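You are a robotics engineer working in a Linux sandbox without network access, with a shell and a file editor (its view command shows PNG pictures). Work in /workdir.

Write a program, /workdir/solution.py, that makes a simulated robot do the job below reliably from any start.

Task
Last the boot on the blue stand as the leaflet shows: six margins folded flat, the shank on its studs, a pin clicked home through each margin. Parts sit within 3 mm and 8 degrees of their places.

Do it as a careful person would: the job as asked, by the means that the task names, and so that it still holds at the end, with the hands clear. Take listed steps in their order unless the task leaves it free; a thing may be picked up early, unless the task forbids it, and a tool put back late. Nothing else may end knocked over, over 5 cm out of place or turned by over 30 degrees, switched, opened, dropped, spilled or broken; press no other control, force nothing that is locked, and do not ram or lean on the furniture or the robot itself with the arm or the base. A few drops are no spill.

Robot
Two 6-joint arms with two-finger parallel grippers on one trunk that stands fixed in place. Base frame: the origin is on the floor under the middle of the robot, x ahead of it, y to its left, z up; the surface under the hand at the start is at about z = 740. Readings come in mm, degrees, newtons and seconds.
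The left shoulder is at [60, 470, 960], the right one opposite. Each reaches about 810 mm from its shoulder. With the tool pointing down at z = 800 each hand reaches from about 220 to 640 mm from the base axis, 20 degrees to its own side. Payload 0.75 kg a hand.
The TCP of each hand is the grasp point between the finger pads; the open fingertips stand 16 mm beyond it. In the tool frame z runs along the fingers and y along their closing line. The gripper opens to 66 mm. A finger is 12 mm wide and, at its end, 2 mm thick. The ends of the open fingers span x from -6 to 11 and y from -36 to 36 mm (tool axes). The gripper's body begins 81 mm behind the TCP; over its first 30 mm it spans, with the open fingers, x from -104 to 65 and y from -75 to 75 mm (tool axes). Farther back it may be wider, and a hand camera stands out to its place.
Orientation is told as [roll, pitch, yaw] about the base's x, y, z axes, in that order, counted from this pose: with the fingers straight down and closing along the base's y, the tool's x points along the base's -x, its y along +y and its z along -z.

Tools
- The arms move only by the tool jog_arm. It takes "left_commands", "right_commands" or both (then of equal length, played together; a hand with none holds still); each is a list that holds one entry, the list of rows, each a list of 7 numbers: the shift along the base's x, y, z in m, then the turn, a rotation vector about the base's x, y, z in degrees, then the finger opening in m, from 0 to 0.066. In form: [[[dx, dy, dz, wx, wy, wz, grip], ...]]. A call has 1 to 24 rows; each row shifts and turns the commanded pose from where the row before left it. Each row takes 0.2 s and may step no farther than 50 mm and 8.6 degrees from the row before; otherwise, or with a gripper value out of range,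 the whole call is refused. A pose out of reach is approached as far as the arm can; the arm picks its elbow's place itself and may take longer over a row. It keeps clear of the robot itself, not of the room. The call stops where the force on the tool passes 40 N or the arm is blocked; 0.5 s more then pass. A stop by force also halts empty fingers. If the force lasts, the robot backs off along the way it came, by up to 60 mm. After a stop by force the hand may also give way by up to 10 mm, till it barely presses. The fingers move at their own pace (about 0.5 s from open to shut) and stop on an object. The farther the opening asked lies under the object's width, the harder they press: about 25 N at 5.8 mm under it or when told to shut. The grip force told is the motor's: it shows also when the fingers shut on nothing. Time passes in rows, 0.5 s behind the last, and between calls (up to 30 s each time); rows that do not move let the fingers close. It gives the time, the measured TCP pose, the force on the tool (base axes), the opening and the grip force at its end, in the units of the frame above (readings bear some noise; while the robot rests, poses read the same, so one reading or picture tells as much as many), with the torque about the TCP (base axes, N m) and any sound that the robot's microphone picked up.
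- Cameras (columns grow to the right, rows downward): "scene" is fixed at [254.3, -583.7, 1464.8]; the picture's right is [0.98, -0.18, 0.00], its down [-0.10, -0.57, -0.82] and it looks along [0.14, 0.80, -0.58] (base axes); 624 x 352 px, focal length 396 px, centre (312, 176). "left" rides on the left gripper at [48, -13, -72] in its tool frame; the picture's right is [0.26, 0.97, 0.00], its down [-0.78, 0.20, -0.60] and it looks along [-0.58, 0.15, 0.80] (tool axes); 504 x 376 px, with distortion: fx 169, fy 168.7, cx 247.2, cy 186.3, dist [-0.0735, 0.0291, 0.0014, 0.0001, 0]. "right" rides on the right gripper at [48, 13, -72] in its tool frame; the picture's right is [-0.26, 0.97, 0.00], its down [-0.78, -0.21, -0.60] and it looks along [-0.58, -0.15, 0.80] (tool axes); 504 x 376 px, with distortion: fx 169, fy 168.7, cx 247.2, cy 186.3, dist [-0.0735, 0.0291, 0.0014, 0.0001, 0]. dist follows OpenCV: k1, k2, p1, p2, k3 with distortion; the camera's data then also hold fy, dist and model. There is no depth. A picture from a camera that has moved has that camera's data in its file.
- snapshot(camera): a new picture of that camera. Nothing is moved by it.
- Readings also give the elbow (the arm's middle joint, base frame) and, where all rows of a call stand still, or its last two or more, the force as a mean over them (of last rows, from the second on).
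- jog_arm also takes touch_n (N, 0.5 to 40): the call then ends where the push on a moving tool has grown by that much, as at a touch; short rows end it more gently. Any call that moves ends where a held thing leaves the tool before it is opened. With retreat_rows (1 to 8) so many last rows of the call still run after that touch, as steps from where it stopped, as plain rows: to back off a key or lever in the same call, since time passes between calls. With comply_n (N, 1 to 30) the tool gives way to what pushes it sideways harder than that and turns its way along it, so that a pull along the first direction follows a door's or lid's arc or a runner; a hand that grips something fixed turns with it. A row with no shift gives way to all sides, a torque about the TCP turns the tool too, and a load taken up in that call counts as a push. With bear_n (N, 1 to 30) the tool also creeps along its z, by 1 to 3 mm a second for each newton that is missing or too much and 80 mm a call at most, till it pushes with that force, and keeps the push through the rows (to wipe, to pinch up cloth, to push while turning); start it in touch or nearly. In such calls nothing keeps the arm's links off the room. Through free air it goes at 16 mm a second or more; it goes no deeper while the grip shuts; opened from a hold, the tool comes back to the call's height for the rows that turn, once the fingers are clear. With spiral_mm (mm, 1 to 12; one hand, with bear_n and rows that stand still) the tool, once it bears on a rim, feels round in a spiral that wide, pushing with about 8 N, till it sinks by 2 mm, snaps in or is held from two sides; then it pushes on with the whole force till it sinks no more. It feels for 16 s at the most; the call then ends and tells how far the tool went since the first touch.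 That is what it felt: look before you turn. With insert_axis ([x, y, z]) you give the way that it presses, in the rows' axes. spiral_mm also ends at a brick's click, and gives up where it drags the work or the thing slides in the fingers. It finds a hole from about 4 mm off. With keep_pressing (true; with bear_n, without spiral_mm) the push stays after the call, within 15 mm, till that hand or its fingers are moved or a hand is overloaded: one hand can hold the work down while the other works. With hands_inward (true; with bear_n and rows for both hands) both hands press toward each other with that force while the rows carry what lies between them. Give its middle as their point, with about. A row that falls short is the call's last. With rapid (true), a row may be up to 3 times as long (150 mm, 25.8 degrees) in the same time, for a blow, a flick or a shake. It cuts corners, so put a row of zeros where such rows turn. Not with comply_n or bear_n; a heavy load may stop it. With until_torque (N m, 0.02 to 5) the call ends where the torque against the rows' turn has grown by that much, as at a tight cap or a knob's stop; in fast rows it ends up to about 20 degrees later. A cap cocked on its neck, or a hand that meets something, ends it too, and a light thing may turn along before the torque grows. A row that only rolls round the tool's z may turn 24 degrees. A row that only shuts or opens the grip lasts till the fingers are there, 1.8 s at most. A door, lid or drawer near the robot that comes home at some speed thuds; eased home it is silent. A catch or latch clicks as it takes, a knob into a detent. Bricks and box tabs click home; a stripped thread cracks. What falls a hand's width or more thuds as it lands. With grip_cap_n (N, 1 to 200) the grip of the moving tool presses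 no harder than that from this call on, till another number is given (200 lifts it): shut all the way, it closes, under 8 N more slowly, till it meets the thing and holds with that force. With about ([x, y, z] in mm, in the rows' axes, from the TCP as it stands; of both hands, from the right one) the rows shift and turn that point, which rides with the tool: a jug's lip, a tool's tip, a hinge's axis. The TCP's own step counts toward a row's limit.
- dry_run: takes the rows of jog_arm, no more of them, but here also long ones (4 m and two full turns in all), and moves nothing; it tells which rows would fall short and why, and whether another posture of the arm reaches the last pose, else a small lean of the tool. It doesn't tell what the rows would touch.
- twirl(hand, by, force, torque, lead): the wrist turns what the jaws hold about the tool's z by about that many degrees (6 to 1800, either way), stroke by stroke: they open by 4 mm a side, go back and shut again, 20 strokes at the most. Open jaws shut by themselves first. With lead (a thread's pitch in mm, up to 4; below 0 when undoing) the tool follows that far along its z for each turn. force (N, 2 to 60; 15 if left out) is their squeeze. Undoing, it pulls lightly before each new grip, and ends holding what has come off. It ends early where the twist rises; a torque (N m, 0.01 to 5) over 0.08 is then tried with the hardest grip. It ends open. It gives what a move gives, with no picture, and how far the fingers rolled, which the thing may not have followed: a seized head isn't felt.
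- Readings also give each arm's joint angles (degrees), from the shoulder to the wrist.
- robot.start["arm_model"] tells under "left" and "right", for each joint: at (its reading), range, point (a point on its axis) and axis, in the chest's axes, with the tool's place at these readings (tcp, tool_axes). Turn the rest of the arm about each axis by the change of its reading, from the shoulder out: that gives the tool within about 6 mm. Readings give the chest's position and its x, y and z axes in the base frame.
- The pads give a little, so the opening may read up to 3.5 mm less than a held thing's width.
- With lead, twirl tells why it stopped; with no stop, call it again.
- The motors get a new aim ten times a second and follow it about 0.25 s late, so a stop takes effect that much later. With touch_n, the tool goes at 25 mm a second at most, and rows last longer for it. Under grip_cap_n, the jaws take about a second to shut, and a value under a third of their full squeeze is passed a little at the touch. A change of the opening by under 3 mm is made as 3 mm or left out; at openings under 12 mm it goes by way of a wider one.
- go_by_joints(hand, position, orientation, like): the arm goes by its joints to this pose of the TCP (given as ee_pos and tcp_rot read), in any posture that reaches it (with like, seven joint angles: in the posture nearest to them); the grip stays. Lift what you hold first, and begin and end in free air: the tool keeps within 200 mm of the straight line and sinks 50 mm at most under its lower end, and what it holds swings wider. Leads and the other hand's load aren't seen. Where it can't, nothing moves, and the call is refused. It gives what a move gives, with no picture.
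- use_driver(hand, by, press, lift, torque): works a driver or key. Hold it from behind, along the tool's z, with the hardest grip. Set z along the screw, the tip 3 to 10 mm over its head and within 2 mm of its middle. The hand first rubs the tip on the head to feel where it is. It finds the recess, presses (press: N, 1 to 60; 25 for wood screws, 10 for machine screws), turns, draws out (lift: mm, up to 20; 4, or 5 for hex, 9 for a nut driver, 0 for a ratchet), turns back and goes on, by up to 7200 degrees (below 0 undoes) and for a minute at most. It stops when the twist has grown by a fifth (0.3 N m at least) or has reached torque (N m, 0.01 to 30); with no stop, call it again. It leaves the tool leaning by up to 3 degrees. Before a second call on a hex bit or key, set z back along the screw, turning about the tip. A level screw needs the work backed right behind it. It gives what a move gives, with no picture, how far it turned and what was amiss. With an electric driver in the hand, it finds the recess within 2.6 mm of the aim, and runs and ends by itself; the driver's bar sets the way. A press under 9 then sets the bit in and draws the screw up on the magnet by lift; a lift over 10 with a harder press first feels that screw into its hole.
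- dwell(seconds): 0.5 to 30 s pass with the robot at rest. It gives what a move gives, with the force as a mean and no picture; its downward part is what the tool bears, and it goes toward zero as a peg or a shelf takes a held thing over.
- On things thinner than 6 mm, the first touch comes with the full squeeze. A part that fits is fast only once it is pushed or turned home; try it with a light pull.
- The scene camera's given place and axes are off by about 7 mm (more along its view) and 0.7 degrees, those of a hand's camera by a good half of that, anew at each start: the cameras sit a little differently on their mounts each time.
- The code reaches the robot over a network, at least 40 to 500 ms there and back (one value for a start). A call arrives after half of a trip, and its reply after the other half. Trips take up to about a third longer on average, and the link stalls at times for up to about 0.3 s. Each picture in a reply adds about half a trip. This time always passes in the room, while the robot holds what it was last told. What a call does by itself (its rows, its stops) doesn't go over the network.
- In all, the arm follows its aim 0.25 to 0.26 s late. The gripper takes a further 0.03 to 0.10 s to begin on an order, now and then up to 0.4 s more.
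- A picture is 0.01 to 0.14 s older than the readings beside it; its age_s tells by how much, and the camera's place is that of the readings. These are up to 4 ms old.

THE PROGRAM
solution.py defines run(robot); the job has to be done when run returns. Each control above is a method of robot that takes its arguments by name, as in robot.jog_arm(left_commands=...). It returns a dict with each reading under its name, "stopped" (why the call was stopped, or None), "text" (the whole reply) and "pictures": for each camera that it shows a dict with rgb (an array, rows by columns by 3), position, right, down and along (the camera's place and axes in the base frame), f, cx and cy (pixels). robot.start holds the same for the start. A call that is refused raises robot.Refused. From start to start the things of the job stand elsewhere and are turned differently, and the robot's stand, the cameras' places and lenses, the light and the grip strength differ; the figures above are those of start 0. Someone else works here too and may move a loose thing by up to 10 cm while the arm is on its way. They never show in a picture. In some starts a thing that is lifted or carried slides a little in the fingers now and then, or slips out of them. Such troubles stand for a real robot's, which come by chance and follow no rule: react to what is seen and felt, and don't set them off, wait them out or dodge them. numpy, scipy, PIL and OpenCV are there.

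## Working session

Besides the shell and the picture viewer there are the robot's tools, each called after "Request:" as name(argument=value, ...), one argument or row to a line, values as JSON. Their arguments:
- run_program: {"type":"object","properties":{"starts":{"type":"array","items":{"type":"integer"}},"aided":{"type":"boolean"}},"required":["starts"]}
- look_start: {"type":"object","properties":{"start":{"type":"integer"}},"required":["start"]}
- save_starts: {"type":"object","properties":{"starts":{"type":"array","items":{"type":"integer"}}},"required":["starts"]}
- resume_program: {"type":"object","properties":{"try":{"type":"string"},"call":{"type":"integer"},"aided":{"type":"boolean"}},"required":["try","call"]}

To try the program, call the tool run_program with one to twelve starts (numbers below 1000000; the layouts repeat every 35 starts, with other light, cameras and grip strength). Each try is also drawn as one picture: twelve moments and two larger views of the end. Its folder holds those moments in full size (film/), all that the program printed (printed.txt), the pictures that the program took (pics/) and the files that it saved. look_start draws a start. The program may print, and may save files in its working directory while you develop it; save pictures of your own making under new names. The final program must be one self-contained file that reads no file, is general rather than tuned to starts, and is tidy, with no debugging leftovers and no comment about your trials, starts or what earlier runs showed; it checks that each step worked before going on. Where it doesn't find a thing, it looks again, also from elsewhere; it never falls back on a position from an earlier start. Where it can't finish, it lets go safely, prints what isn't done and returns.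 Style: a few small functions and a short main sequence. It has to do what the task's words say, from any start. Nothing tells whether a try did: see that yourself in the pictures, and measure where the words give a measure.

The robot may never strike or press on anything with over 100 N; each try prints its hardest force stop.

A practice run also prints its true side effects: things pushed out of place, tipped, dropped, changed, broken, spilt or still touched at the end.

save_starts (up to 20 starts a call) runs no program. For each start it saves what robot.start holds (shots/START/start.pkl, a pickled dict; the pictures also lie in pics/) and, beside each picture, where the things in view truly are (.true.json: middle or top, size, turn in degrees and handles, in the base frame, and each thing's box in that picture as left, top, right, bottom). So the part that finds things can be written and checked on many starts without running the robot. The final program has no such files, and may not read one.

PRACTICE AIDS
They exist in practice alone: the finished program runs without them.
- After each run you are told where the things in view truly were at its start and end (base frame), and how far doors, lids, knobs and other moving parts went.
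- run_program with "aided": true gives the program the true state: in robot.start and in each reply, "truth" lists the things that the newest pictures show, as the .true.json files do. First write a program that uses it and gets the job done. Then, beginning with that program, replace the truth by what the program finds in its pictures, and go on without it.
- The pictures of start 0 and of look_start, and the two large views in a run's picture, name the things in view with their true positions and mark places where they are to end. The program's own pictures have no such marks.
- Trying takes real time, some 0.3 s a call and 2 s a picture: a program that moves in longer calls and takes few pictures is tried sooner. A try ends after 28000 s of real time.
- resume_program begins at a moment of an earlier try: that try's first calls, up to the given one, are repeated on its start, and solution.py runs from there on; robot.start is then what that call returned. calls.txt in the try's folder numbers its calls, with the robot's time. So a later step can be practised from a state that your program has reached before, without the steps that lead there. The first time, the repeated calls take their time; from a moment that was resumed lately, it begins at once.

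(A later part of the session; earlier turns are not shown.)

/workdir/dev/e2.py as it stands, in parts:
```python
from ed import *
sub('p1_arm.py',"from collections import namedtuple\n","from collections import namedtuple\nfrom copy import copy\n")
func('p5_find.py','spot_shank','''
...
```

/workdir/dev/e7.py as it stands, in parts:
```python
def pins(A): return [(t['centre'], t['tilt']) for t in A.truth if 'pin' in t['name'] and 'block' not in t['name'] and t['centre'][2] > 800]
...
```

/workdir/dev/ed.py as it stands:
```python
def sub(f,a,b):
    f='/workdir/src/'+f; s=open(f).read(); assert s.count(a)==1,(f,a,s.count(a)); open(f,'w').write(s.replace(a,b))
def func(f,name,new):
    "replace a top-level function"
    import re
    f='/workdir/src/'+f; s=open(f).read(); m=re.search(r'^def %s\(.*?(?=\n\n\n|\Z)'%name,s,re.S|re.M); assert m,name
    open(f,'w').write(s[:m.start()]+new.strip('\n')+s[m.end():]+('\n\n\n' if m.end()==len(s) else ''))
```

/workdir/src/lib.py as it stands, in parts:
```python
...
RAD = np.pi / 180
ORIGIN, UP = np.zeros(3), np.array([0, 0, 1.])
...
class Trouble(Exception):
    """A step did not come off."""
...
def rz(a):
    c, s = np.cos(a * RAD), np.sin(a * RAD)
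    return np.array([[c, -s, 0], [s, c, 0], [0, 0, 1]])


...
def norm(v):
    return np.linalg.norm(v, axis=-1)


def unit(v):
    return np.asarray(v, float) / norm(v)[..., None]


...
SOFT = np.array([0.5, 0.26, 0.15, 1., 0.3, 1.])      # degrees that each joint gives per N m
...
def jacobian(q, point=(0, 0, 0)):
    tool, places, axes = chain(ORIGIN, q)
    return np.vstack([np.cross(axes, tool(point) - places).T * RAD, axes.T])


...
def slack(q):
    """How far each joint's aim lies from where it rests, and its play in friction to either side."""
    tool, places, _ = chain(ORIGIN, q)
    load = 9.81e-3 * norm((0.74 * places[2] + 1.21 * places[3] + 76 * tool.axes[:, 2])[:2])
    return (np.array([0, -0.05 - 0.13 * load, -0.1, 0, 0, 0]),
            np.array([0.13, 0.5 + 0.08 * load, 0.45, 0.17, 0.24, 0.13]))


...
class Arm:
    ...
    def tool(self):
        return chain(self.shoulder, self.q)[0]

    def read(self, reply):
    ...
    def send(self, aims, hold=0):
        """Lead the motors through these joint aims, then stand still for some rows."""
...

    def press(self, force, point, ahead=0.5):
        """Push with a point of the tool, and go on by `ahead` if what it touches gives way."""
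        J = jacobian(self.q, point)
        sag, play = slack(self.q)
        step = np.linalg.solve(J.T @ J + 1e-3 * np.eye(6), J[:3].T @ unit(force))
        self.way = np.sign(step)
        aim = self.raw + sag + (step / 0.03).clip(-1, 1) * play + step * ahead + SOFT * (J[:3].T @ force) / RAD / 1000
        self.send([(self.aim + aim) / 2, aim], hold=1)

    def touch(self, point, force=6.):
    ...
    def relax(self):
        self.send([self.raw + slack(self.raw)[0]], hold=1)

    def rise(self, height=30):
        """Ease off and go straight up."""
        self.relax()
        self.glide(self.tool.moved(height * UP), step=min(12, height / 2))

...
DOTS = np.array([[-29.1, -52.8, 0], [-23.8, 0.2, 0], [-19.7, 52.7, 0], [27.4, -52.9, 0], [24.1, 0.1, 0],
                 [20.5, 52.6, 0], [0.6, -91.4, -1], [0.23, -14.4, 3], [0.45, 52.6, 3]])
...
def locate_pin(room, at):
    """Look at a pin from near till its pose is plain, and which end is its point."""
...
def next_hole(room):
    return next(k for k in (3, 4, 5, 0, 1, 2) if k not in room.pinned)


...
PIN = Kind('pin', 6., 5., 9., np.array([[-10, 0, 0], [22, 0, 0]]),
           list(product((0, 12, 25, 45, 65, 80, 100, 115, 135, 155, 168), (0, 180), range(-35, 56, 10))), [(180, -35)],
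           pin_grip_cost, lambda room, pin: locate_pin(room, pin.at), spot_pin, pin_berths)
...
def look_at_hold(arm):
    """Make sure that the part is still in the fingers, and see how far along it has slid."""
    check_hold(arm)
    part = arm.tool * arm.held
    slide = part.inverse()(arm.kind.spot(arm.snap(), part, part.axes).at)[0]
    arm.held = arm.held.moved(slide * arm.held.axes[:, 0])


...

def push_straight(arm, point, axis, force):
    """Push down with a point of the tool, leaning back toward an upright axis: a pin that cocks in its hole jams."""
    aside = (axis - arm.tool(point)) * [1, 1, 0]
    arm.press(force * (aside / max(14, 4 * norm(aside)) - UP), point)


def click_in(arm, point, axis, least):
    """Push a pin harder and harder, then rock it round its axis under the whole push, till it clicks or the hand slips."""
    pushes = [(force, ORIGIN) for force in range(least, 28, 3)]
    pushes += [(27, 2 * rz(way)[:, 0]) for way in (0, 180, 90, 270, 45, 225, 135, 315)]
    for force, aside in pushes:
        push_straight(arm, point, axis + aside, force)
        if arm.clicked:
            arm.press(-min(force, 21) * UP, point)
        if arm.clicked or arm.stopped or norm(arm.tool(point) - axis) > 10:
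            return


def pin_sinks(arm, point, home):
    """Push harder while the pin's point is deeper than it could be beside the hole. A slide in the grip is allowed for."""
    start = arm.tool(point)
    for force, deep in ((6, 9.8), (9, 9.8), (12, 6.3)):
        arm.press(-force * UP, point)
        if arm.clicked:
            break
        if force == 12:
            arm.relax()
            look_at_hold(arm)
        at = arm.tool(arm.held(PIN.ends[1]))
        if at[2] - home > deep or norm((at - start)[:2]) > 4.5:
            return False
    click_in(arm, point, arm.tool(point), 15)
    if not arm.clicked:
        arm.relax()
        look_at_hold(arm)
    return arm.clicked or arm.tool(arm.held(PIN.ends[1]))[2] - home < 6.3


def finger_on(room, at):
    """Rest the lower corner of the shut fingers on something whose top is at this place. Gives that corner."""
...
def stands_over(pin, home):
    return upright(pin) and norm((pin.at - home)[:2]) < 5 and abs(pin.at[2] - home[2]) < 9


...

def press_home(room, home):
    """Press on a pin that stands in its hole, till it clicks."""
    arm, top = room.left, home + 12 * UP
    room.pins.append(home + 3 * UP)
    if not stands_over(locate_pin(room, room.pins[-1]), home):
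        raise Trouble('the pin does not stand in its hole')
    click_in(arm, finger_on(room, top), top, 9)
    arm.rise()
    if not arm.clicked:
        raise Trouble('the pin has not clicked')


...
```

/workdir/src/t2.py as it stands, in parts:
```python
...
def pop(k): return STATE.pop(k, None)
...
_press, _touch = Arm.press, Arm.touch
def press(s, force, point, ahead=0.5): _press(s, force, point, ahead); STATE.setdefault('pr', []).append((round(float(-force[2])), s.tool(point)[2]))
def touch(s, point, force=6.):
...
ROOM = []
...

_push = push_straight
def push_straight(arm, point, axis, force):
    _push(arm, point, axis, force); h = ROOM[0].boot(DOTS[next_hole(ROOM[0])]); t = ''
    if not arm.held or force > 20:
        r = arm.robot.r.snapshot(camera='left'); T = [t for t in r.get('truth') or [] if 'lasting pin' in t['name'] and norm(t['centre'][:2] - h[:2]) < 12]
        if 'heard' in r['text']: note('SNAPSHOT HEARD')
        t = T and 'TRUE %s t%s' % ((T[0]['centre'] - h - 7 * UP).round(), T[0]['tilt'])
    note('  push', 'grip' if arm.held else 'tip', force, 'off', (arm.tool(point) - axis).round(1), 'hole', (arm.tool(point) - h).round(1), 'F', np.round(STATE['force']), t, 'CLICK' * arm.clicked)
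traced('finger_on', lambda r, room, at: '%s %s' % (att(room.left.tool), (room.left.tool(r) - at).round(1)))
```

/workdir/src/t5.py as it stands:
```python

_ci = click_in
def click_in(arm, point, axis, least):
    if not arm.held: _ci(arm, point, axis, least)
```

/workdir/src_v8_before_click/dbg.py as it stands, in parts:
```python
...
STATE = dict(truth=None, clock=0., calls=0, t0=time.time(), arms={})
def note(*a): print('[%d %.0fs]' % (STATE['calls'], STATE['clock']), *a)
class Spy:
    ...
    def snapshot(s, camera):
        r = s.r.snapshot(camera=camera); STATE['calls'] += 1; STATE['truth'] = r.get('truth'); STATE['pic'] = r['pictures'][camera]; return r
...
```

```bash
cd /workdir/dev && python3 - <<'E'
from ed import *
sub('p1_arm.py','''    def press(self, force, point, ahead=0.5):
        """Push with a point of the tool, and go on by `ahead` if what it touches gives way."""
        J = jacobian(self.q, point)
        sag, play = slack(self.q)
        step = np.linalg.solve(J.T @ J + 1e-3 * np.eye(6), J[:3].T @ unit(force))
        self.way = np.sign(step)
        aim = self.raw + sag + (step / 0.03).clip(-1, 1) * play + step * ahead + SOFT * (J[:3].T @ force) / RAD / 1000
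        self.send([(self.aim + aim) / 2, aim], hold=1)
''','''    def press(self, force, point, ahead=0.5, aside=ORIGIN):
        """Push with a point of the tool, shift it by `aside`, and go on by `ahead` if what it touches gives way."""
        J = jacobian(self.q, point)
        sag, play = slack(self.q)
        along, across = np.linalg.solve(J.T @ J + 1e-3 * np.eye(6), J[:3].T @ np.c_[unit(force), aside]).T
        self.way = np.sign(along + across)
        aim = self.raw + sag + ((along + across) / 0.03).clip(-1, 1) * play + along * ahead + across
        aim += SOFT * (J[:3].T @ force) / RAD / 1000
        self.send([(self.aim + aim) / 2, aim], hold=1)
''')
func('p7_job.py','push_straight','''def push_straight(arm, point, axis, force):
    """Push down with a point of the tool, and steer it back to an upright axis: a pin that cocks in its hole jams."""
    aside = (axis - arm.tool(point)) * [1, 1, 0]
    arm.press(force * (aside / 28 - UP), point, aside=aside)
''')
func('p7_job.py','click_in','''def click_in(arm, point, axis, least, floor=-np.inf):
    """Push a pin harder and harder and rock it round its axis. True once it has clicked or, since a click may go
    unheard, once it stands straight under a full push with the point of the tool below `floor`."""
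    pushes = [(force, ORIGIN) for force in range(least, 25, 3)]
    pushes += [(force, 2 * rz(way + 15 * force)[:, 0]) for force in (24, 27) for way in (0, 180, 90, 270)]
    for force, aside in pushes:
        push_straight(arm, point, axis + aside, force)
        if arm.clicked:
            arm.press(-min(force, 21) * UP, point)
            return True
        at = arm.tool(point)
        if arm.stopped or norm(at - axis) > 10:
            break
        if force >= 24 and norm((at - axis)[:2]) < 3 and floor - 4 < at[2] < floor:
            return True
    return False
''')
sub('p7_job.py','''    click_in(arm, point, arm.tool(point), 15)
    if not arm.clicked:
        arm.relax()
        look_at_hold(arm)
    return arm.clicked or arm.tool(arm.held(PIN.ends[1]))[2] - home < 6.3
''','''    if click_in(arm, point, arm.tool(point), 15):
        return True
    arm.relax()
    look_at_hold(arm)
    return arm.tool(arm.held(PIN.ends[1]))[2] - home < 6.3
''')
func('p7_job.py','press_home','''def press_home(room, home):
    """Press on a pin that stands in its hole, till it is home."""
    arm, top = room.left, home + 12 * UP
    room.pins.append(home + 3 * UP)
    if not stands_over(locate_pin(room, room.pins[-1]), home):
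        raise Trouble('the pin does not stand in its hole')
    done = click_in(arm, finger_on(room, top), top, 6, floor=home[2] + 10.6)
    arm.rise()
    if not done:
        raise Trouble('the pin has not clicked')
''')
E
cd /workdir && python3 - <<'E'
s=open('src/t2.py').read()
s=s.replace("def press(s, force, point, ahead=0.5): _press(s, force, point, ahead);","def press(s, force, point, ahead=0.5, aside=ORIGIN): _press(s, force, point, ahead, aside);")
s=s[:s.index("_push = push_straight")]+'''
_push = push_straight
def push_straight(arm, point, axis, force):
    _push(arm, point, axis, force); STATE.setdefault('pu', []).append((force, arm.tool(point), STATE['force'][2]))
_click_in = click_in
def click_in(arm, point, axis, least, floor=-np.inf):
    pop('pu'); a = arm.tool(point) - axis; r = _click_in(arm, point, axis, least, floor); h = ROOM[0].boot(DOTS[next_hole(ROOM[0])]); t = ''
    if not arm.held or not r:
        rep = arm.robot.r.snapshot(camera='left'); T = [t for t in rep.get('truth') or [] if 'lasting pin' in t['name'] and norm(t['centre'][:2] - h[:2]) < 14]
        t = T and 'TRUE z%s t%s' % (T[0]['centre'][2], T[0]['tilt'])
    note('click_in', 'grip' if arm.held else 'tip', r, 'CLICK' if arm.clicked else 'SILENT', t, 'from', a.round(1), ' '.join('%d:%.1f,%.1f,%.1f' % (f, *(p - axis)) for f, p, _ in pop('pu')))
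    return r
'''
open('src/t2.py','w').write(s)
open('src/t5.py','w').write('''
_ci = click_in
def click_in(arm, point, axis, least, floor=-np.inf):
    return arm.clicked if arm.held else _ci(arm, point, axis, least, floor)
''')
E
./mk.sh src/t2.py src/t5.py; grep -n "ahead" src/lib.py | head -20
```

```text
63:    """Tool axes with a level closing line; tilt > 0 leans the fingertips ahead, camera side low."""
200:        """Go through these joint angles, aiming ahead of each joint by its sag and friction."""
257:    def press(self, force, point, ahead=0.5, aside=ORIGIN):
258:        """Push with a point of the tool, shift it by `aside`, and go on by `ahead` if what it touches gives way."""
263:        aim = self.raw + sag + ((along + across) / 0.03).clip(-1, 1) * play + along * ahead + across
271:            self.press(-force * UP, point, ahead=1.)
917:            ahead, behind = (sum(shaft(blob.view, way) for blob in blobs) + 0.2 * (way.axes[2, 0] < -0.8) for way in ways)
918:            if miss < 1 and abs(ahead - behind) > 0.12 / (len(blobs) - 1) + 0.3 * min(ahead, behind):
921:                return ways[int(behind > ahead)]
1190:        arm.press(-2 * UP, tip, ahead=0.)
1409:    outside, over, down = (room.boot(HINGES[k] + ahead * inward + height * UP)
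1410:                           for ahead, height in ((-15, 10), (6, 10), (12, 5)))
```

Request:
run_program(
  starts=[1028,1031,364,639,117,711],
  aided=true,
)

```text
start 1028: the program ran to its end; ended at 1543 s after 748 calls; force stops 0; side effects: none; picture: runs/044_start1028/film.png
truly, at the start (base frame, mm): steel shank middle [443.0, 30.0, 762.0], turned -90.0 degrees; red lasting pin middle [265.0, 95.0, 746.0], turned 114.0 degrees; red lasting pin middle [281.0, 214.0, 746.0], turned 103.0 degrees; red lasting pin middle [302.0, 140.0, 746.0], turned -18.0 degrees; red lasting pin middle [363.0, -125.0, 746.0], turned 73.0 degrees; red lasting pin middle [487.0, -93.0, 746.0], turned 105.0 degrees; red lasting pin middle [536.0, 67.0, 746.0], turned 6.0 degrees; near ball margin middle [374.0, 221.0, 926.0], turned to 77.9 degrees (shut 0.0, open 80.0); near waist margin middle [380.0, 274.0, 926.0], turned to 75.9 degrees (shut 0.0, open 80.0); near heel margin middle [384.0, 327.0, 926.0], turned to 77.1 degrees (shut 0.0, open 80.0); far ball margin middle [450.0, 221.0, 926.0], turned to 76.6 degrees (shut 0.0, open 80.0); far waist margin middle [446.0, 274.0, 926.0], turned to 74.1 degrees (shut 0.0, open 80.0); far heel margin middle [442.0, 327.0, 926.0], turned to 74.5 degrees (shut 0.0, open 80.0); pin block middle [398.0, 30.0, 750.0], turned -90.0 degrees; orange heel lift middle [410.0, -220.0, 744.0], turned -88.0 degrees; brown heel lift middle [319.0, -310.0, 744.0], turned -100.0 degrees
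truly, at the end (base frame, mm): steel shank middle [413.0, 294.0, 919.0], turned 90.0 degrees; red lasting pin middle [440.0, 221.0, 923.0], turned 99.0 degrees; red lasting pin middle [437.0, 274.0, 923.0], turned 92.0 degrees; red lasting pin middle [433.0, 327.0, 923.0], turned 125.0 degrees; red lasting pin middle [389.0, 274.0, 923.0], turned 125.0 degrees; red lasting pin middle [393.0, 327.0, 923.0], turned 34.0 degrees; red lasting pin middle [384.0, 221.0, 923.0], turned 79.0 degrees; near heel margin middle [391.0, 327.0, 917.0], turned to -0.0 degrees (shut 0.0, open 80.0); far heel margin middle [436.0, 327.0, 917.0], turned to -0.0 degrees (shut 0.0, open 80.0); near waist margin middle [387.0, 273.0, 917.0], turned to -0.0 degrees (shut 0.0, open 80.0); far waist margin middle [439.0, 273.0, 917.0], turned to -0.0 degrees (shut 0.0, open 80.0); near ball margin middle [382.0, 221.0, 917.0], turned to -0.0 degrees (shut 0.0, open 80.0); far ball margin middle [443.0, 221.0, 917.0], turned to -0.0 degrees (shut 0.0, open 80.0); press bar middle [288.0, -495.0, 746.0], turned -90.0 degrees; brown heel lift middle [319.0, -310.0, 744.0], turned -100.0 degrees; orange heel lift middle [319.0, -680.0, 744.0], turned -83.0 degrees
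truly, parts that move: near ball margin turns from 0 (shut) to 80 (open) degrees: 77.9 at the start, -0 to 77.9 on the way, -0 at the end; near waist margin turns from 0 (shut) to 80 (open) degrees: 75.9 at the start, -0 to 75.9 on the way, -0 at the end; near heel margin turns from 0 (shut) to 80 (open) degrees: 77.1 at the start, -0 to 77.1 on the way, -0 at the end; far ball margin turns from 0 (shut) to 80 (open) degrees: 76.6 at the start, -0 to 76.6 on the way, -0 at the end; far waist margin turns from 0 (shut) to 80 (open) degrees: 74.1 at the start, -0 to 74.1 on the way, -0 at the end; far heel margin turns from 0 (shut) to 80 (open) degrees: 74.5 at the start, -0 to 74.5 on the way, -0 at the end
v111 [400.  326.1 934.2] y180 e-90 shaft [0.0, 0.0, 0.0, 0.0] TRUE [393.0, 327.0, 928.0] y34.0 t1
[719 1497s]   touch left [944.0, 944.1]
[728 1512s] TEXT ['heard: snap']
[729 1513s] click_in tip True CLICK TRUE z923.0 t1 from [ 0.5 -0.2  3.1] 6:0.9,-0.2,2.8 9:0.4,0.1,2.8 12:0.7,-1.1,2.5 15:0.0,-0.9,2.1 18:0.5,-0.5,1.9 21:0.9,0.2,1.6 24:-2.0,-1.5,0.0 24:3.3,0.6,-0.8 24:-1.7,-0.2,-2.4
[737 1531s] final [[24.4, -0.3, 11.9], [20.3, 53.0, 12.1], [-23.8, -0.4, 12.0], [-20.3, 53.0, 12.9], [26.8, -52.4, 14.2], [-29.1, -53.9, 11.9]]
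[742 1543s] DONE
[742 1543s] END real 900 s, cpu 39 s, 115 pictures

start 1031: the program ran to its end; ended at 1041 s after 637 calls; force stops 0; side effects: none; picture: runs/044_start1031/film.png
truly, at the start (base frame, mm): steel shank middle [478.0, 6.0, 762.0], turned -91.0 degrees; red lasting pin middle [418.0, -135.0, 746.0], turned 178.0 degrees; red lasting pin middle [285.0, -35.0, 746.0], turned -175.0 degrees; red lasting pin middle [295.0, 2.0, 746.0], turned 151.0 degrees; red lasting pin middle [392.0, -85.0, 746.0], turned 134.0 degrees; red lasting pin middle [256.0, 185.0, 746.0], turned 82.0 degrees; red lasting pin middle [332.0, -146.0, 746.0], turned -107.0 degrees; near ball margin middle [374.0, 171.0, 926.0], turned to 77.9 degrees (shut 0.0, open 80.0); near waist margin middle [380.0, 224.0, 926.0], turned to 75.9 degrees (shut 0.0, open 80.0); far ball margin middle [450.0, 171.0, 926.0], turned to 76.6 degrees (shut 0.0, open 80.0); near heel margin middle [384.0, 277.0, 926.0], turned to 77.1 degrees (shut 0.0, open 80.0); far waist margin middle [446.0, 224.0, 926.0], turned to 74.1 degrees (shut 0.0, open 80.0); far heel margin middle [442.0, 277.0, 926.0], turned to 74.5 degrees (shut 0.0, open 80.0); pin block middle [433.0, 7.0, 750.0], turned -91.0 degrees; orange heel lift middle [410.0, -270.0, 744.0], turned -88.0 degrees; brown heel lift middle [319.0, -360.0, 744.0], turned -100.0 degrees
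truly, at the end (base frame, mm): steel shank middle [413.0, 244.0, 919.0], turned 90.0 degrees; red lasting pin middle [393.0, 277.0, 923.0], turned 105.0 degrees; red lasting pin middle [437.0, 224.0, 923.0], turned 88.0 degrees; red lasting pin middle [433.0, 277.0, 923.0], turned 134.0 degrees; red lasting pin middle [389.0, 224.0, 923.0], turned 128.0 degrees; red lasting pin middle [440.0, 171.0, 923.0], turned 92.0 degrees; red lasting pin middle [384.0, 171.0, 923.0], turned 101.0 degrees; near heel margin middle [391.0, 277.0, 917.0], turned to -0.0 degrees (shut 0.0, open 80.0); far heel margin middle [435.0, 277.0, 917.0], turned to -0.0 degrees (shut 0.0, open 80.0); near waist margin middle [387.0, 223.0, 917.0], turned to -0.0 degrees (shut 0.0, open 80.0); far waist margin middle [439.0, 223.0, 917.0], turned to -0.0 degrees (shut 0.0, open 80.0); near ball margin middle [382.0, 171.0, 917.0], turned to -0.0 degrees (shut 0.0, open 80.0); press bar middle [288.0, -545.0, 746.0], turned -90.0 degrees; brown heel lift middle [319.0, -360.0, 744.0], turned -100.0 degrees; far ball margin middle [443.0, 171.0, 917.0], turned to -0.0 degrees (shut 0.0, open 80.0); orange heel lift middle [410.0, -270.0, 744.0], turned -88.0 degrees
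truly, parts that move: near ball margin turns from 0 (shut) to 80 (open) degrees: 77.9 at the start, -0 to 77.9 on the way, -0 at the end; near waist margin turns from 0 (shut) to 80 (open) degrees: 75.9 at the start, -0 to 75.9 on the way, -0 at the end; far ball margin turns from 0 (shut) to 80 (open) degrees: 76.6 at the start, -0 to 76.6 on the way, -0 at the end; near heel margin turns from 0 (shut) to 80 (open) degrees: 77.1 at the start, -0 to 77.1 on the way, -0 at the end; far waist margin turns from 0 (shut) to 80 (open) degrees: 74.1 at the start, -0 to 74.1 on the way, -0 at the end; far heel margin turns from 0 (shut) to 80 (open) degrees: 74.5 at the start, -0 to 74.5 on the way, -0 at the end
 -0.1] to [ 0.2 -0. ] 6:7.6 9:5.3 12:4.3
[600 999s] locate_pin v93 [399.5 276.4 932.9] y-178 e-89 shaft [0.0, 0.0, 0.0, 0.0] TRUE [393.0, 277.0, 928.0] y107.0 t1
[612 1011s]   touch left [943.3, 943.2]
[617 1017s] TEXT ['heard: snap']
[618 1018s] click_in tip True CLICK TRUE z923.0 t2 from [-0.4  0.6  2.2] 6:-0.1,0.3,2.2 9:0.3,-0.0,1.7 12:-0.1,-0.5,1.4 15:-0.5,0.5,-0.8 18:-0.3,0.3,-2.3
[626 1032s] final [[24.7, -0.6, 11.8], [20.8, 53.4, 12.1], [-24.0, -0.4, 11.8], [-28.5, -57.0, 7.6], [-19.8, 53.1, 12.9], [27.5, -53.6, 11.8]]
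[631 1041s] DONE
[631 1041s] END real 645 s, cpu 34 s, 97 pictures

start 364: the program ran to its end; ended at 1275 s after 734 calls; force stops 0; side effects: none; picture: runs/044_start364/film.png
truly, at the start (base frame, mm): steel shank middle [455.0, -21.0, 762.0], turned -89.0 degrees; red lasting pin middle [485.0, 66.0, 746.0], turned -85.0 degrees; red lasting pin middle [377.0, 66.0, 750.0], turned -67.0 degrees; red lasting pin middle [254.0, -23.0, 746.0], turned -87.0 degrees; red lasting pin middle [531.0, 87.0, 746.0], turned -133.0 degrees; red lasting pin middle [293.0, 144.0, 746.0], turned 48.0 degrees; red lasting pin middle [311.0, -116.0, 746.0], turned -155.0 degrees; near ball margin middle [374.0, 171.0, 926.0], turned to 77.9 degrees (shut 0.0, open 80.0); near waist margin middle [380.0, 224.0, 926.0], turned to 75.9 degrees (shut 0.0, open 80.0); near heel margin middle [384.0, 277.0, 926.0], turned to 77.1 degrees (shut 0.0, open 80.0); far ball margin middle [450.0, 171.0, 926.0], turned to 76.6 degrees (shut 0.0, open 80.0); far waist margin middle [446.0, 224.0, 926.0], turned to 74.1 degrees (shut 0.0, open 80.0); far heel margin middle [442.0, 277.0, 926.0], turned to 74.5 degrees (shut 0.0, open 80.0); pin block middle [410.0, -21.0, 750.0], turned -89.0 degrees; orange heel lift middle [410.0, -270.0, 744.0], turned -88.0 degrees; brown heel lift middle [319.0, -360.0, 744.0], turned -100.0 degrees
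truly, at the end (base frame, mm): steel shank middle [414.0, 243.0, 919.0], turned 90.0 degrees; red lasting pin middle [384.0, 171.0, 923.0], turned 79.0 degrees; red lasting pin middle [393.0, 277.0, 923.0], turned 110.0 degrees; red lasting pin middle [440.0, 171.0, 923.0], turned 99.0 degrees; red lasting pin middle [433.0, 277.0, 923.0], turned 9.0 degrees; red lasting pin middle [437.0, 224.0, 923.0], turned 78.0 degrees; red lasting pin middle [389.0, 225.0, 923.0], turned 11.0 degrees; near heel margin middle [391.0, 277.0, 917.0], turned to -0.0 degrees (shut 0.0, open 80.0); far heel margin middle [435.0, 277.0, 917.0], turned to -0.0 degrees (shut 0.0, open 80.0); near waist margin middle [387.0, 223.0, 917.0], turned to -0.0 degrees (shut 0.0, open 80.0); far waist margin middle [439.0, 223.0, 917.0], turned to -0.0 degrees (shut 0.0, open 80.0); press bar middle [288.0, -545.0, 746.0], turned -90.0 degrees; brown heel lift middle [319.0, -360.0, 744.0], turned -100.0 degrees; orange flannel middle [354.0, 609.0, 759.0], its own corners [[269.0, 605.0, 741.0], [362.0, 541.0, 742.0], [458.0, 608.0, 742.0], [292.0, 697.0, 745.0]], 30% lying open; near ball margin middle [382.0, 171.0, 917.0], turned to -0.0 degrees (shut 0.0, open 80.0); far ball margin middle [443.0, 171.0, 917.0], turned to -0.0 degrees (shut 0.0, open 80.0)
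truly, parts that move: near ball margin turns from 0 (shut) to 80 (open) degrees: 77.9 at the start, -0 to 77.9 on the way, -0 at the end; near waist margin turns from 0 (shut) to 80 (open) degrees: 75.9 at the start, -0 to 75.9 on the way, -0 at the end; near heel margin turns from 0 (shut) to 80 (open) degrees: 77.1 at the start, -0 to 77.1 on the way, -0 at the end; far ball margin turns from 0 (shut) to 80 (open) degrees: 76.6 at the start, 0 to 76.6 on the way, -0 at the end; far waist margin turns from 0 (shut) to 80 (open) degrees: 74.1 at the start, -0 to 74.1 on the way, -0 at the end; far heel margin turns from 0 (shut) to 80 (open) degrees: 74.5 at the start, -0 to 74.5 on the way, -0 at the end
-89 t55 from [ 0.6 -0. ] to [-0.9  0.5] 6:7.6 9:7.5 12:7.4
[702 1233s] locate_pin v98 [384.3 278.9 933.8] y145 e-87 shaft [0.0, 0.0, 0.0, 0.0] TRUE [393.0, 276.0, 928.0] y110.0 t2
[709 1243s]   touch left [944.0, 943.7]
[713 1248s] TEXT ['heard: snap']
[714 1250s] click_in tip True CLICK TRUE z923.0 t1 from [ 1.4 -0.7  2.7] 6:0.4,-0.1,3.1 9:0.1,-0.2,2.8 12:0.3,0.5,2.0 15:-0.4,0.4,-1.0
[722 1264s] final [[24.8, -0.5, 12.1], [20.7, 52.8, 11.8], [-24.2, 0.3, 12.9], [-20.3, 52.9, 13.6], [-29.0, -54.0, 11.9], [27.4, -53.5, 11.7]]
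[728 1275s] DONE
[728 1275s] END real 763 s, cpu 39 s, 102 pictures

start 639: the program ran to its end; ended at 1414 s after 721 calls; force stops 0; side effects: none; picture: runs/044_start639/film.png
truly, at the start (base frame, mm): steel shank middle [456.0, 33.0, 762.0], turned -90.0 degrees; red lasting pin middle [312.0, 140.0, 746.0], turned 80.0 degrees; red lasting pin middle [265.0, -36.0, 746.0], turned 165.0 degrees; red lasting pin middle [420.0, 64.0, 752.0], turned 162.0 degrees; red lasting pin middle [525.0, -29.0, 746.0], turned -36.0 degrees; red lasting pin middle [270.0, 52.0, 746.0], turned -163.0 degrees; red lasting pin middle [333.0, 264.0, 746.0], turned 89.0 degrees; near heel margin middle [384.0, 327.0, 926.0], turned to 77.1 degrees (shut 0.0, open 80.0); near waist margin middle [380.0, 274.0, 926.0], turned to 75.9 degrees (shut 0.0, open 80.0); far heel margin middle [442.0, 327.0, 926.0], turned to 74.5 degrees (shut 0.0, open 80.0); far waist margin middle [446.0, 274.0, 926.0], turned to 74.1 degrees (shut 0.0, open 80.0); near ball margin middle [374.0, 221.0, 926.0], turned to 77.9 degrees (shut 0.0, open 80.0); far ball margin middle [450.0, 221.0, 926.0], turned to 76.6 degrees (shut 0.0, open 80.0); pin block middle [411.0, 33.0, 750.0], turned -90.0 degrees; orange heel lift middle [410.0, -220.0, 744.0], turned -88.0 degrees; brown heel lift middle [319.0, -310.0, 744.0], turned -100.0 degrees
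truly, at the end (base frame, mm): steel shank middle [413.0, 293.0, 919.0], turned 89.0 degrees; red lasting pin middle [433.0, 327.0, 923.0], turned 90.0 degrees; red lasting pin middle [437.0, 274.0, 923.0], turned 53.0 degrees; red lasting pin middle [393.0, 327.0, 923.0], turned 103.0 degrees; red lasting pin middle [389.0, 274.0, 923.0], turned 8.0 degrees; red lasting pin middle [440.0, 221.0, 923.0], turned 94.0 degrees; red lasting pin middle [384.0, 221.0, 923.0], turned 99.0 degrees; near heel margin middle [391.0, 327.0, 917.0], turned to -0.0 degrees (shut 0.0, open 80.0); far heel margin middle [436.0, 327.0, 917.0], turned to -0.0 degrees (shut 0.0, open 80.0); near waist margin middle [387.0, 273.0, 917.0], turned to -0.0 degrees (shut 0.0, open 80.0); far waist margin middle [439.0, 273.0, 917.0], turned to -0.0 degrees (shut 0.0, open 80.0); near ball margin middle [382.0, 221.0, 917.0], turned to -0.0 degrees (shut 0.0, open 80.0); press bar middle [288.0, -495.0, 746.0], turned -90.0 degrees; far ball margin middle [443.0, 221.0, 917.0], turned to -0.0 degrees (shut 0.0, open 80.0); brown heel lift middle [319.0, -310.0, 744.0], turned -100.0 degrees; orange flannel middle [355.0, 659.0, 759.0], its own corners [[269.0, 655.0, 741.0], [362.0, 591.0, 742.0], [458.0, 658.0, 742.0], [292.0, 747.0, 745.0]], 30% lying open
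truly, parts that move: near heel margin turns from 0 (shut) to 80 (open) degrees: 77.1 at the start, -0 to 77.1 on the way, -0 at the end; near waist margin turns from 0 (shut) to 80 (open) degrees: 75.9 at the start, -0 to 75.9 on the way, -0 at the end; far heel margin turns from 0 (shut) to 80 (open) degrees: 74.5 at the start, -0 to 74.5 on the way, -0 at the end; far waist margin turns from 0 (shut) to 80 (open) degrees: 74.1 at the start, -0 to 74.1 on the way, -0 at the end; near ball margin turns from 0 (shut) to 80 (open) degrees: 77.9 at the start, -0 to 77.9 on the way, -0 at the end; far ball margin turns from 0 (shut) to 80 (open) degrees: 76.6 at the start, -0 to 76.6 on the way, -0 at the end
58s] locate_pin v110 [387.1 327.6 934.1] y178 e-89 shaft [0.0, 0.0, 0.0, 0.0] TRUE [393.0, 327.0, 928.0] y104.0 t1
[692 1371s]   touch left [943.4, 943.1]
[700 1383s] TEXT ['heard: snap']
[701 1384s] click_in tip True CLICK TRUE z923.0 t0 from [ 1.2 -0.   2.1] 6:0.7,-0.4,2.4 9:0.2,-0.4,2.5 12:0.1,-0.1,2.4 15:0.4,0.3,1.9 18:1.4,-0.5,1.3 21:-1.4,-1.0,1.2 24:0.7,-0.1,0.7 24:1.0,0.2,-2.8
[709 1401s] final [[21.1, 52.5, 12.6], [24.0, -0.2, 12.7], [-20.3, 53.1, 13.3], [-23.9, -0.2, 12.6], [27.1, -53.0, 13.0], [-28.7, -54.4, 12.4]]
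[715 1414s] DONE
[715 1414s] END real 829 s, cpu 40 s, 114 pictures

start 117: the program ran to its end; ended at 1574 s after 981 calls; force stops 1, the hardest at 40 N; side effects: none; picture: runs/044_start117/film.png
truly, at the start (base frame, mm): steel shank middle [443.0, -20.0, 762.0], turned -90.0 degrees; red lasting pin middle [289.0, 163.0, 746.0], turned 158.0 degrees; red lasting pin middle [514.0, -17.0, 746.0], turned 94.0 degrees; red lasting pin middle [301.0, -75.0, 746.0], turned -44.0 degrees; red lasting pin middle [288.0, 69.0, 746.0], turned 20.0 degrees; red lasting pin middle [418.0, 38.0, 747.0], turned 110.0 degrees; red lasting pin middle [318.0, -177.0, 746.0], turned -125.0 degrees; near ball margin middle [374.0, 171.0, 926.0], turned to 77.9 degrees (shut 0.0, open 80.0); near waist margin middle [380.0, 224.0, 926.0], turned to 75.9 degrees (shut 0.0, open 80.0); near heel margin middle [384.0, 277.0, 926.0], turned to 77.1 degrees (shut 0.0, open 80.0); far ball margin middle [450.0, 171.0, 926.0], turned to 76.6 degrees (shut 0.0, open 80.0); far waist margin middle [446.0, 224.0, 926.0], turned to 74.1 degrees (shut 0.0, open 80.0); far heel margin middle [442.0, 277.0, 926.0], turned to 74.5 degrees (shut 0.0, open 80.0); pin block middle [398.0, -20.0, 750.0], turned -90.0 degrees; orange heel lift middle [410.0, -270.0, 744.0], turned -88.0 degrees; lasting leaflet middle [664.0, 129.0, 873.0], turned -86.0 degrees
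truly, at the end (base frame, mm): steel shank middle [413.0, 243.0, 919.0], turned 90.0 degrees; red lasting pin middle [433.0, 277.0, 923.0], turned -129.0 degrees; red lasting pin middle [393.0, 276.0, 923.0], turned 102.0 degrees; red lasting pin middle [437.0, 224.0, 923.0], turned 102.0 degrees; red lasting pin middle [440.0, 171.0, 923.0], turned 82.0 degrees; red lasting pin middle [389.0, 224.0, 923.0], turned 80.0 degrees; red lasting pin middle [384.0, 171.0, 923.0], turned 85.0 degrees; near heel margin middle [391.0, 277.0, 917.0], turned to -0.0 degrees (shut 0.0, open 80.0); far heel margin middle [435.0, 277.0, 917.0], turned to -0.0 degrees (shut 0.0, open 80.0); near waist margin middle [387.0, 223.0, 917.0], turned to -0.0 degrees (shut 0.0, open 80.0); far waist margin middle [439.0, 223.0, 917.0], turned to -0.0 degrees (shut 0.0, open 80.0); orange flannel middle [354.0, 609.0, 759.0], its own corners [[269.0, 605.0, 741.0], [362.0, 541.0, 742.0], [458.0, 608.0, 742.0], [292.0, 697.0, 745.0]], 30% lying open; near ball margin middle [382.0, 171.0, 917.0], turned to -0.0 degrees (shut 0.0, open 80.0); press bar middle [288.0, -545.0, 746.0], turned -90.0 degrees; far ball margin middle [443.0, 171.0, 917.0], turned to -0.0 degrees (shut 0.0, open 80.0); brown heel lift middle [319.0, -360.0, 744.0], turned -100.0 degrees
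truly, parts that move: near ball margin turns from 0 (shut) to 80 (open) degrees: 77.9 at the start, -0 to 77.9 on the way, -0 at the end; near waist margin turns from 0 (shut) to 80 (open) degrees: 75.9 at the start, -0 to 75.9 on the way, -0 at the end; near heel margin turns from 0 (shut) to 80 (open) degrees: 77.1 at the start, -0 to 77.1 on the way, -0 at the end; far ball margin turns from 0 (shut) to 80 (open) degrees: 76.6 at the start, -0 to 76.6 on the way, -0 at the end; far waist margin turns from 0 (shut) to 80 (open) degrees: 74.1 at the start, -0 to 74.1 on the way, -0 at the end; far heel margin turns from 0 (shut) to 80 (open) degrees: 74.5 at the start, -0 to 74.5 on the way, -0 at the end
[945 1532s] locate_pin v138 [392.3 278.5 932.6] y-175 e-88 shaft [0.0, 0.0, 0.0, 0.0] TRUE [393.0, 277.0, 928.0] y101.0 t2
[954 1542s]   touch left [943.2, 943.2]
[961 1551s] TEXT ['heard: snap']
[962 1552s] click_in tip True CLICK TRUE z923.0 t3 from [ 1.6 -2.1  2.2] 6:-0.4,-1.1,2.5 9:-0.0,-2.1,2.0 12:-0.5,-0.7,2.1 15:-0.1,-1.4,1.5 18:-1.2,-0.6,1.4 21:-0.3,-0.4,0.9 24:-2.4,-0.1,-2.8
[970 1566s] final [[24.7, -0.6, 11.7], [-23.6, -0.4, 11.5], [-20.8, 52.5, 13.2], [21.2, 53.1, 11.6], [27.9, -54.2, 11.4], [-29.0, -54.2, 11.0]]
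[975 1574s] DONE
[975 1574s] END real 980 s, cpu 53 s, 142 pictures

start 711: the program ran to its end; ended at 1466 s after 719 calls; force stops 0; side effects: none; picture: runs/044_start711/film.png
truly, at the start (base frame, mm): steel shank middle [493.0, -70.0, 762.0], turned -90.0 degrees; red lasting pin middle [586.0, -40.0, 746.0], turned 105.0 degrees; red lasting pin middle [555.0, -93.0, 746.0], turned -63.0 degrees; red lasting pin middle [375.0, 70.0, 746.0], turned 138.0 degrees; red lasting pin middle [313.0, 22.0, 746.0], turned 9.0 degrees; red lasting pin middle [306.0, -105.0, 746.0], turned 174.0 degrees; red lasting pin middle [535.0, -200.0, 746.0], turned -179.0 degrees; near ball margin middle [424.0, 121.0, 926.0], turned to 77.9 degrees (shut 0.0, open 80.0); near waist margin middle [430.0, 174.0, 926.0], turned to 75.9 degrees (shut 0.0, open 80.0); near heel margin middle [434.0, 227.0, 926.0], turned to 77.1 degrees (shut 0.0, open 80.0); far ball margin middle [500.0, 121.0, 926.0], turned to 76.6 degrees (shut 0.0, open 80.0); far waist margin middle [496.0, 174.0, 926.0], turned to 74.1 degrees (shut 0.0, open 80.0); far heel margin middle [492.0, 227.0, 926.0], turned to 74.5 degrees (shut 0.0, open 80.0); pin block middle [448.0, -70.0, 750.0], turned -90.0 degrees; orange heel lift middle [460.0, -320.0, 744.0], turned -88.0 degrees
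truly, at the end (base frame, mm): steel shank middle [463.0, 193.0, 919.0], turned 90.0 degrees; red lasting pin middle [483.0, 227.0, 923.0], turned 77.0 degrees; red lasting pin middle [443.0, 227.0, 923.0], turned 101.0 degrees; red lasting pin middle [434.0, 121.0, 923.0], turned 101.0 degrees; red lasting pin middle [490.0, 121.0, 923.0], turned 80.0 degrees; red lasting pin middle [487.0, 174.0, 923.0], turned 96.0 degrees; red lasting pin middle [439.0, 174.0, 923.0], turned 79.0 degrees; near heel margin middle [441.0, 227.0, 917.0], turned to -0.0 degrees (shut 0.0, open 80.0); orange flannel middle [404.0, 559.0, 759.0], its own corners [[318.0, 555.0, 741.0], [412.0, 491.0, 742.0], [508.0, 558.0, 742.0], [342.0, 647.0, 745.0]], 30% lying open; far heel margin middle [485.0, 227.0, 917.0], turned to -0.0 degrees (shut 0.0, open 80.0); near waist margin middle [437.0, 173.0, 917.0], turned to -0.0 degrees (shut 0.0, open 80.0); brown heel lift middle [369.0, -410.0, 744.0], turned -100.0 degrees; press bar middle [338.0, -595.0, 746.0], turned -90.0 degrees; far waist margin middle [489.0, 173.0, 917.0], turned to -0.0 degrees (shut 0.0, open 80.0); near ball margin middle [432.0, 121.0, 917.0], turned to -0.0 degrees (shut 0.0, open 80.0); orange heel lift middle [460.0, -320.0, 744.0], turned -88.0 degrees
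truly, parts that move: near ball margin turns from 0 (shut) to 80 (open) degrees: 77.9 at the start, -0 to 77.9 on the way, -0 at the end; near waist margin turns from 0 (shut) to 80 (open) degrees: 75.9 at the start, -0 to 75.9 on the way, -0 at the end; near heel margin turns from 0 (shut) to 80 (open) degrees: 77.1 at the start, -0 to 77.1 on the way, -0 at the end; far ball margin turns from 0 (shut) to 80 (open) degrees: 76.6 at the start, -0 to 76.6 on the way, -0 at the end; far waist margin turns from 0 (shut) to 80 (open) degrees: 74.1 at the start, -0 to 74.1 on the way, -0 at the end; far heel margin turns from 0 (shut) to 80 (open) degrees: 74.5 at the start, -0 to 74.5 on the way, -0 at the end
 1. ] 6:6.5 9:4.4 12:3.4
[685 1413s] locate_pin v102 [440.5 228.5 932.5] y-155 e-89 shaft [0.0, 0.0, 0.0, 0.0] TRUE [443.0, 227.0, 927.0] y101.0 t1
[694 1428s]   touch left [942.7, 942.4]
[700 1437s] TEXT ['heard: snap']
[701 1438s] click_in tip True CLICK TRUE z923.0 t2 from [-0.   1.   1.4] 6:1.5,-0.6,1.9 9:0.1,0.1,1.7 12:-0.6,0.7,1.3 15:1.0,-0.8,1.0 18:-0.8,0.6,1.1 21:-0.7,0.4,-3.0
[709 1455s] final [[-23.6, -0.4, 12.3], [24.3, -0.6, 12.4], [21.0, 52.5, 12.1], [-20.0, 53.2, 13.4], [-27.3, -58.9, 8.0], [27.3, -53.2, 12.3]]
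[714 1466s] DONE
[714 1466s] END real 849 s, cpu 41 s, 106 pictures
```

```bash
cd /workdir && for r in runs/044_*; do echo "== $r"; grep "click_in\|TROUBLE\|stopped\|DONE" $r/printed.txt | cut -c1-330; done
```

```text
== runs/044_start1028
[269 557s] click_in tip True CLICK TRUE z923.0 t2 from [ 1.6 -0.   1.8] 6:0.2,0.5,1.4 9:1.4,-1.3,1.4 12:-0.3,0.3,0.9 15:0.4,-0.0,-2.3
[337 690s] click_in tip True CLICK TRUE z923.0 t0 from [ 3.  -1.8  1.3] 6:-0.6,0.7,1.3 9:0.8,-0.4,1.6 12:-1.7,1.0,1.4 15:0.4,-0.9,1.4 18:-0.3,0.2,1.0 21:-0.9,1.5,-2.3
[431 884s] click_in tip True CLICK TRUE z923.0 t3 from [ 1.  -1.9  2.9] 6:0.2,-1.0,2.7 9:-0.1,-0.6,2.6 12:0.6,-0.6,2.3 15:0.5,-0.7,1.9 18:-0.7,-0.3,2.0 21:0.4,-1.7,1.3 24:-2.3,-0.3,-2.1
[489 1008s] click_in tip True CLICK TRUE z923.0 t0 from [-0.  -0.1  1.8] 6:0.3,0.4,1.8 9:0.5,-1.1,1.8 12:0.6,1.4,1.1 15:-0.2,-1.1,1.0 18:-1.7,1.7,-2.2
[594 1225s] click_in tip True CLICK TRUE z923.0 t0 from [0.6 0.2 2.3] 6:0.0,-0.4,2.3 9:-0.5,0.2,1.9 12:-0.4,0.1,1.8 15:-0.3,0.7,1.3 18:-1.1,-1.8,-0.4 21:-0.4,0.5,-2.6
[603 1249s]   TROUBLE in locate_pin a pin is not plain to see
[729 1513s] click_in tip True CLICK TRUE z923.0 t1 from [ 0.5 -0.2  3.1] 6:0.9,-0.2,2.8 9:0.4,0.1,2.8 12:0.7,-1.1,2.5 15:0.0,-0.9,2.1 18:0.5,-0.5,1.9 21:0.9,0.2,1.6 24:-2.0,-1.5,0.0 24:3.3,0.6,-0.8 24:-1.7,-0.2,-2.4
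[742 1543s] DONE
== runs/044_start1031
[233 382s] click_in tip True CLICK TRUE z923.0 t1 from [ 0.3 -0.3  1.4] 6:0.3,-0.5,1.3 9:-0.3,0.1,1.5 12:-0.3,0.2,1.6 15:-0.4,-0.5,1.1 18:-0.4,-0.1,-2.4
[291 475s] click_in tip True CLICK TRUE z923.0 t2 from [ 1.5 -0.9  1.5] 6:0.1,0.0,1.5 9:1.1,-0.6,1.5 12:0.8,-0.4,1.4 15:-0.9,0.1,1.2 18:-0.3,-0.7,-2.4
[372 619s] click_in tip True CLICK TRUE z923.0 t1 from [-1.2  1.6 -2.7] 6:-0.7,1.0,-2.5
[428 713s] click_in tip True CLICK TRUE z923.0 t0 from [0.1 0.3 2.3] 6:0.1,0.3,2.3 9:0.6,0.1,2.5 12:0.2,0.7,2.1 15:-0.4,-0.0,1.3 18:-0.1,2.1,-0.7 21:0.1,2.3,-2.6
[528 870s] click_in tip True CLICK TRUE z923.0 t0 from [1.5 0.9 1.9] 6:-0.2,1.1,1.7 9:1.0,0.3,1.7 12:-0.6,1.5,1.7 15:0.4,-0.7,1.0 18:-0.9,1.6,-2.4
[618 1018s] click_in tip True CLICK TRUE z923.0 t2 from [-0.4  0.6  2.2] 6:-0.1,0.3,2.2 9:0.3,-0.0,1.7 12:-0.1,-0.5,1.4 15:-0.5,0.5,-0.8 18:-0.3,0.3,-2.3
[631 1041s] DONE
== runs/044_start117
[300 405s]   TROUBLE in set_shank the shank does not go in
[441 648s] TEXT ['stopped in row 1 (left hand): the force on the tool passed its limit at 40 N (the readings are from after the stop); the commanded pose is now the measured one']
[475 702s] click_in tip True CLICK TRUE z923.0 t0 from [0.  1.2 1.3] 6:-0.1,0.8,1.3 9:0.4,-0.6,1.1 12:-0.2,0.7,1.3 15:0.3,-1.7,0.9 18:-1.4,1.5,0.8 21:-0.9,1.2,-3.2
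[484 728s]   TROUBLE in locate_pin a pin is not plain to see
[608 946s] click_in tip True CLICK TRUE z923.0 t1 from [ 2.5 -0.6  1.4] 6:1.5,-0.3,1.9 9:1.5,-0.2,1.7 12:0.3,-0.1,1.5 15:-0.0,-0.2,1.2 18:0.8,1.5,-3.1
[699 1103s] click_in tip True CLICK TRUE z923.0 t0 from [ 1.  -0.9  1.9] 6:0.5,-0.3,2.1 9:0.4,-0.3,2.0 12:-0.3,0.0,2.0 15:0.2,0.3,1.6 18:0.7,-0.5,0.7 21:-1.0,0.1,0.7 24:-0.3,0.7,-3.2
[785 1243s] click_in tip True CLICK TRUE z923.0 t1 from [-0.8 -1.7  1.4] 6:0.2,0.2,1.7 9:0.2,0.1,1.4 12:-0.4,-0.3,-1.6 15:-0.6,0.1,-3.3
[871 1400s] click_in tip True CLICK TRUE z923.0 t1 from [1.8 2.6 1.9] 6:1.1,-0.3,1.6 9:0.6,0.0,1.6 12:-0.7,0.7,1.7 15:0.5,0.3,1.3 18:0.8,-0.4,0.6 21:-1.6,1.1,-2.1
[962 1552s] click_in tip True CLICK TRUE z923.0 t3 from [ 1.6 -2.1  2.2] 6:-0.4,-1.1,2.5 9:-0.0,-2.1,2.0 12:-0.5,-0.7,2.1 15:-0.1,-1.4,1.5 18:-1.2,-0.6,1.4 21:-0.3,-0.4,0.9 24:-2.4,-0.1,-2.8
[975 1574s] DONE
== runs/044_start364
[297 537s] click_in tip True CLICK TRUE z923.0 t0 from [0.6 0.4 2.4] 6:0.9,0.6,2.5 9:0.8,0.7,2.6 12:0.2,0.2,2.3 15:0.2,-0.0,2.0 18:0.0,0.3,1.6 21:-1.5,1.3,-2.4
[358 628s] click_in tip True CLICK TRUE z923.0 t3 from [1.8 0.5 2. ] 6:0.5,1.1,2.4 9:0.5,0.6,1.8 12:-0.2,0.6,-0.7 15:0.2,-0.4,-2.4
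[422 740s] click_in tip True CLICK TRUE z923.0 t0 from [ 2.7 -0.7  2.5] 6:-0.8,1.1,2.6 9:-0.7,0.7,2.3 12:0.4,0.1,2.1 15:1.4,-0.4,1.8 18:-0.4,1.0,1.6 21:0.5,0.7,-1.7 24:1.3,1.1,-3.1
[523 914s] click_in tip True CLICK TRUE z923.0 t0 from [1.  0.2 3.2] 6:0.7,0.9,3.5 9:0.6,0.9,3.1 12:0.5,0.7,2.8 15:1.1,0.8,0.7 18:-0.1,1.1,-2.0
[626 1097s] click_in tip True CLICK TRUE z923.0 t4 from [ 1.1 -1.2  2.7] 6:-0.7,0.3,3.1 9:0.7,0.0,2.7 12:-1.3,0.7,2.8 15:0.3,-0.4,2.5 18:-0.6,0.7,2.4 21:0.2,-1.6,1.4 24:-2.0,3.2,-1.8
[714 1250s] click_in tip True CLICK TRUE z923.0 t1 from [ 1.4 -0.7  2.7] 6:0.4,-0.1,3.1 9:0.1,-0.2,2.8 12:0.3,0.5,2.0 15:-0.4,0.4,-1.0
[728 1275s] DONE
== runs/044_start639
[187 375s]   TROUBLE in locate_pin a pin is not plain to see
[280 562s] click_in tip True CLICK TRUE z923.0 t3 from [0.6 0.7 2.4] 6:1.5,0.5,2.1 9:1.2,0.4,2.3 12:-0.2,0.5,2.3 15:-0.0,-0.0,1.6 18:-0.3,0.8,-2.4
[374 747s] click_in tip True CLICK TRUE z923.0 t1 from [-0.4 -0.4  2.1] 6:-0.2,-0.5,2.1 9:0.3,-0.4,1.8 12:0.5,0.1,2.0 15:-0.7,-0.9,1.8 18:-1.4,-0.5,-2.4
[436 866s] click_in tip True CLICK TRUE z923.0 t2 from [ 2.3 -1.5  1.9] 6:0.4,0.5,2.1 9:2.1,0.0,1.9 12:0.9,-1.1,1.8 15:-1.0,-0.5,1.8 18:0.5,-2.2,1.2 21:0.8,-0.3,1.2 24:-0.3,-0.5,0.4 24:0.6,-0.9,-2.8
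[524 1038s] click_in tip True CLICK TRUE z923.0 t3 from [ 0.8 -1.9  1.8] 6:0.2,-1.3,2.2 9:-0.8,-0.7,2.2 12:-0.9,-0.8,1.8 15:-0.1,-1.4,1.6 18:0.4,-0.7,1.5 21:-1.0,0.2,1.5 24:0.2,0.4,-2.7
[609 1214s] click_in tip True CLICK TRUE z923.0 t0 from [ 0.3 -1.7  2.4] 6:0.6,-0.5,2.3 9:1.4,-0.2,2.6 12:-0.1,-0.7,2.2 15:-0.5,-0.9,1.8 18:0.0,-1.0,1.1 21:-1.5,0.8,-0.9 24:-0.3,0.1,-2.9
[701 1384s] click_in tip True CLICK TRUE z923.0 t0 from [ 1.2 -0.   2.1] 6:0.7,-0.4,2.4 9:0.2,-0.4,2.5 12:0.1,-0.1,2.4 15:0.4,0.3,1.9 18:1.4,-0.5,1.3 21:-1.4,-1.0,1.2 24:0.7,-0.1,0.7 24:1.0,0.2,-2.8
[715 1414s] DONE
== runs/044_start711
[319 653s] click_in tip True CLICK TRUE z923.0 t0 from [-0.6 -1.   2.2] 6:-1.0,-0.7,2.4 9:-0.9,-0.8,2.0 12:-0.6,-1.4,1.9 15:-1.0,-0.8,1.9 18:-1.3,0.7,-0.9 21:-1.0,-0.2,-3.3
[442 905s] click_in tip True CLICK TRUE z923.0 t2 from [ 2.  -0.7  0.7] 6:-0.3,0.6,0.8 9:0.8,-0.3,0.5 12:-0.8,0.6,0.6 15:0.1,0.2,-3.3
[526 1080s] click_in tip True CLICK TRUE z923.0 t2 from [ 0.2 -1.7 -1.3] 6:-0.9,-0.6,-2.7
[609 1249s] click_in tip True CLICK TRUE z923.0 t1 from [ 0.2 -1.  -0.2] 6:-0.1,-0.5,-0.1 9:0.0,-0.0,-0.4 12:0.1,-0.2,-3.2
[701 1438s] click_in tip True CLICK TRUE z923.0 t2 from [-0.   1.   1.4] 6:1.5,-0.6,1.9 9:0.1,0.1,1.7 12:-0.6,0.7,1.3 15:1.0,-0.8,1.0 18:-0.8,0.6,1.1 21:-0.7,0.4,-3.0
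[714 1466s] DONE
```

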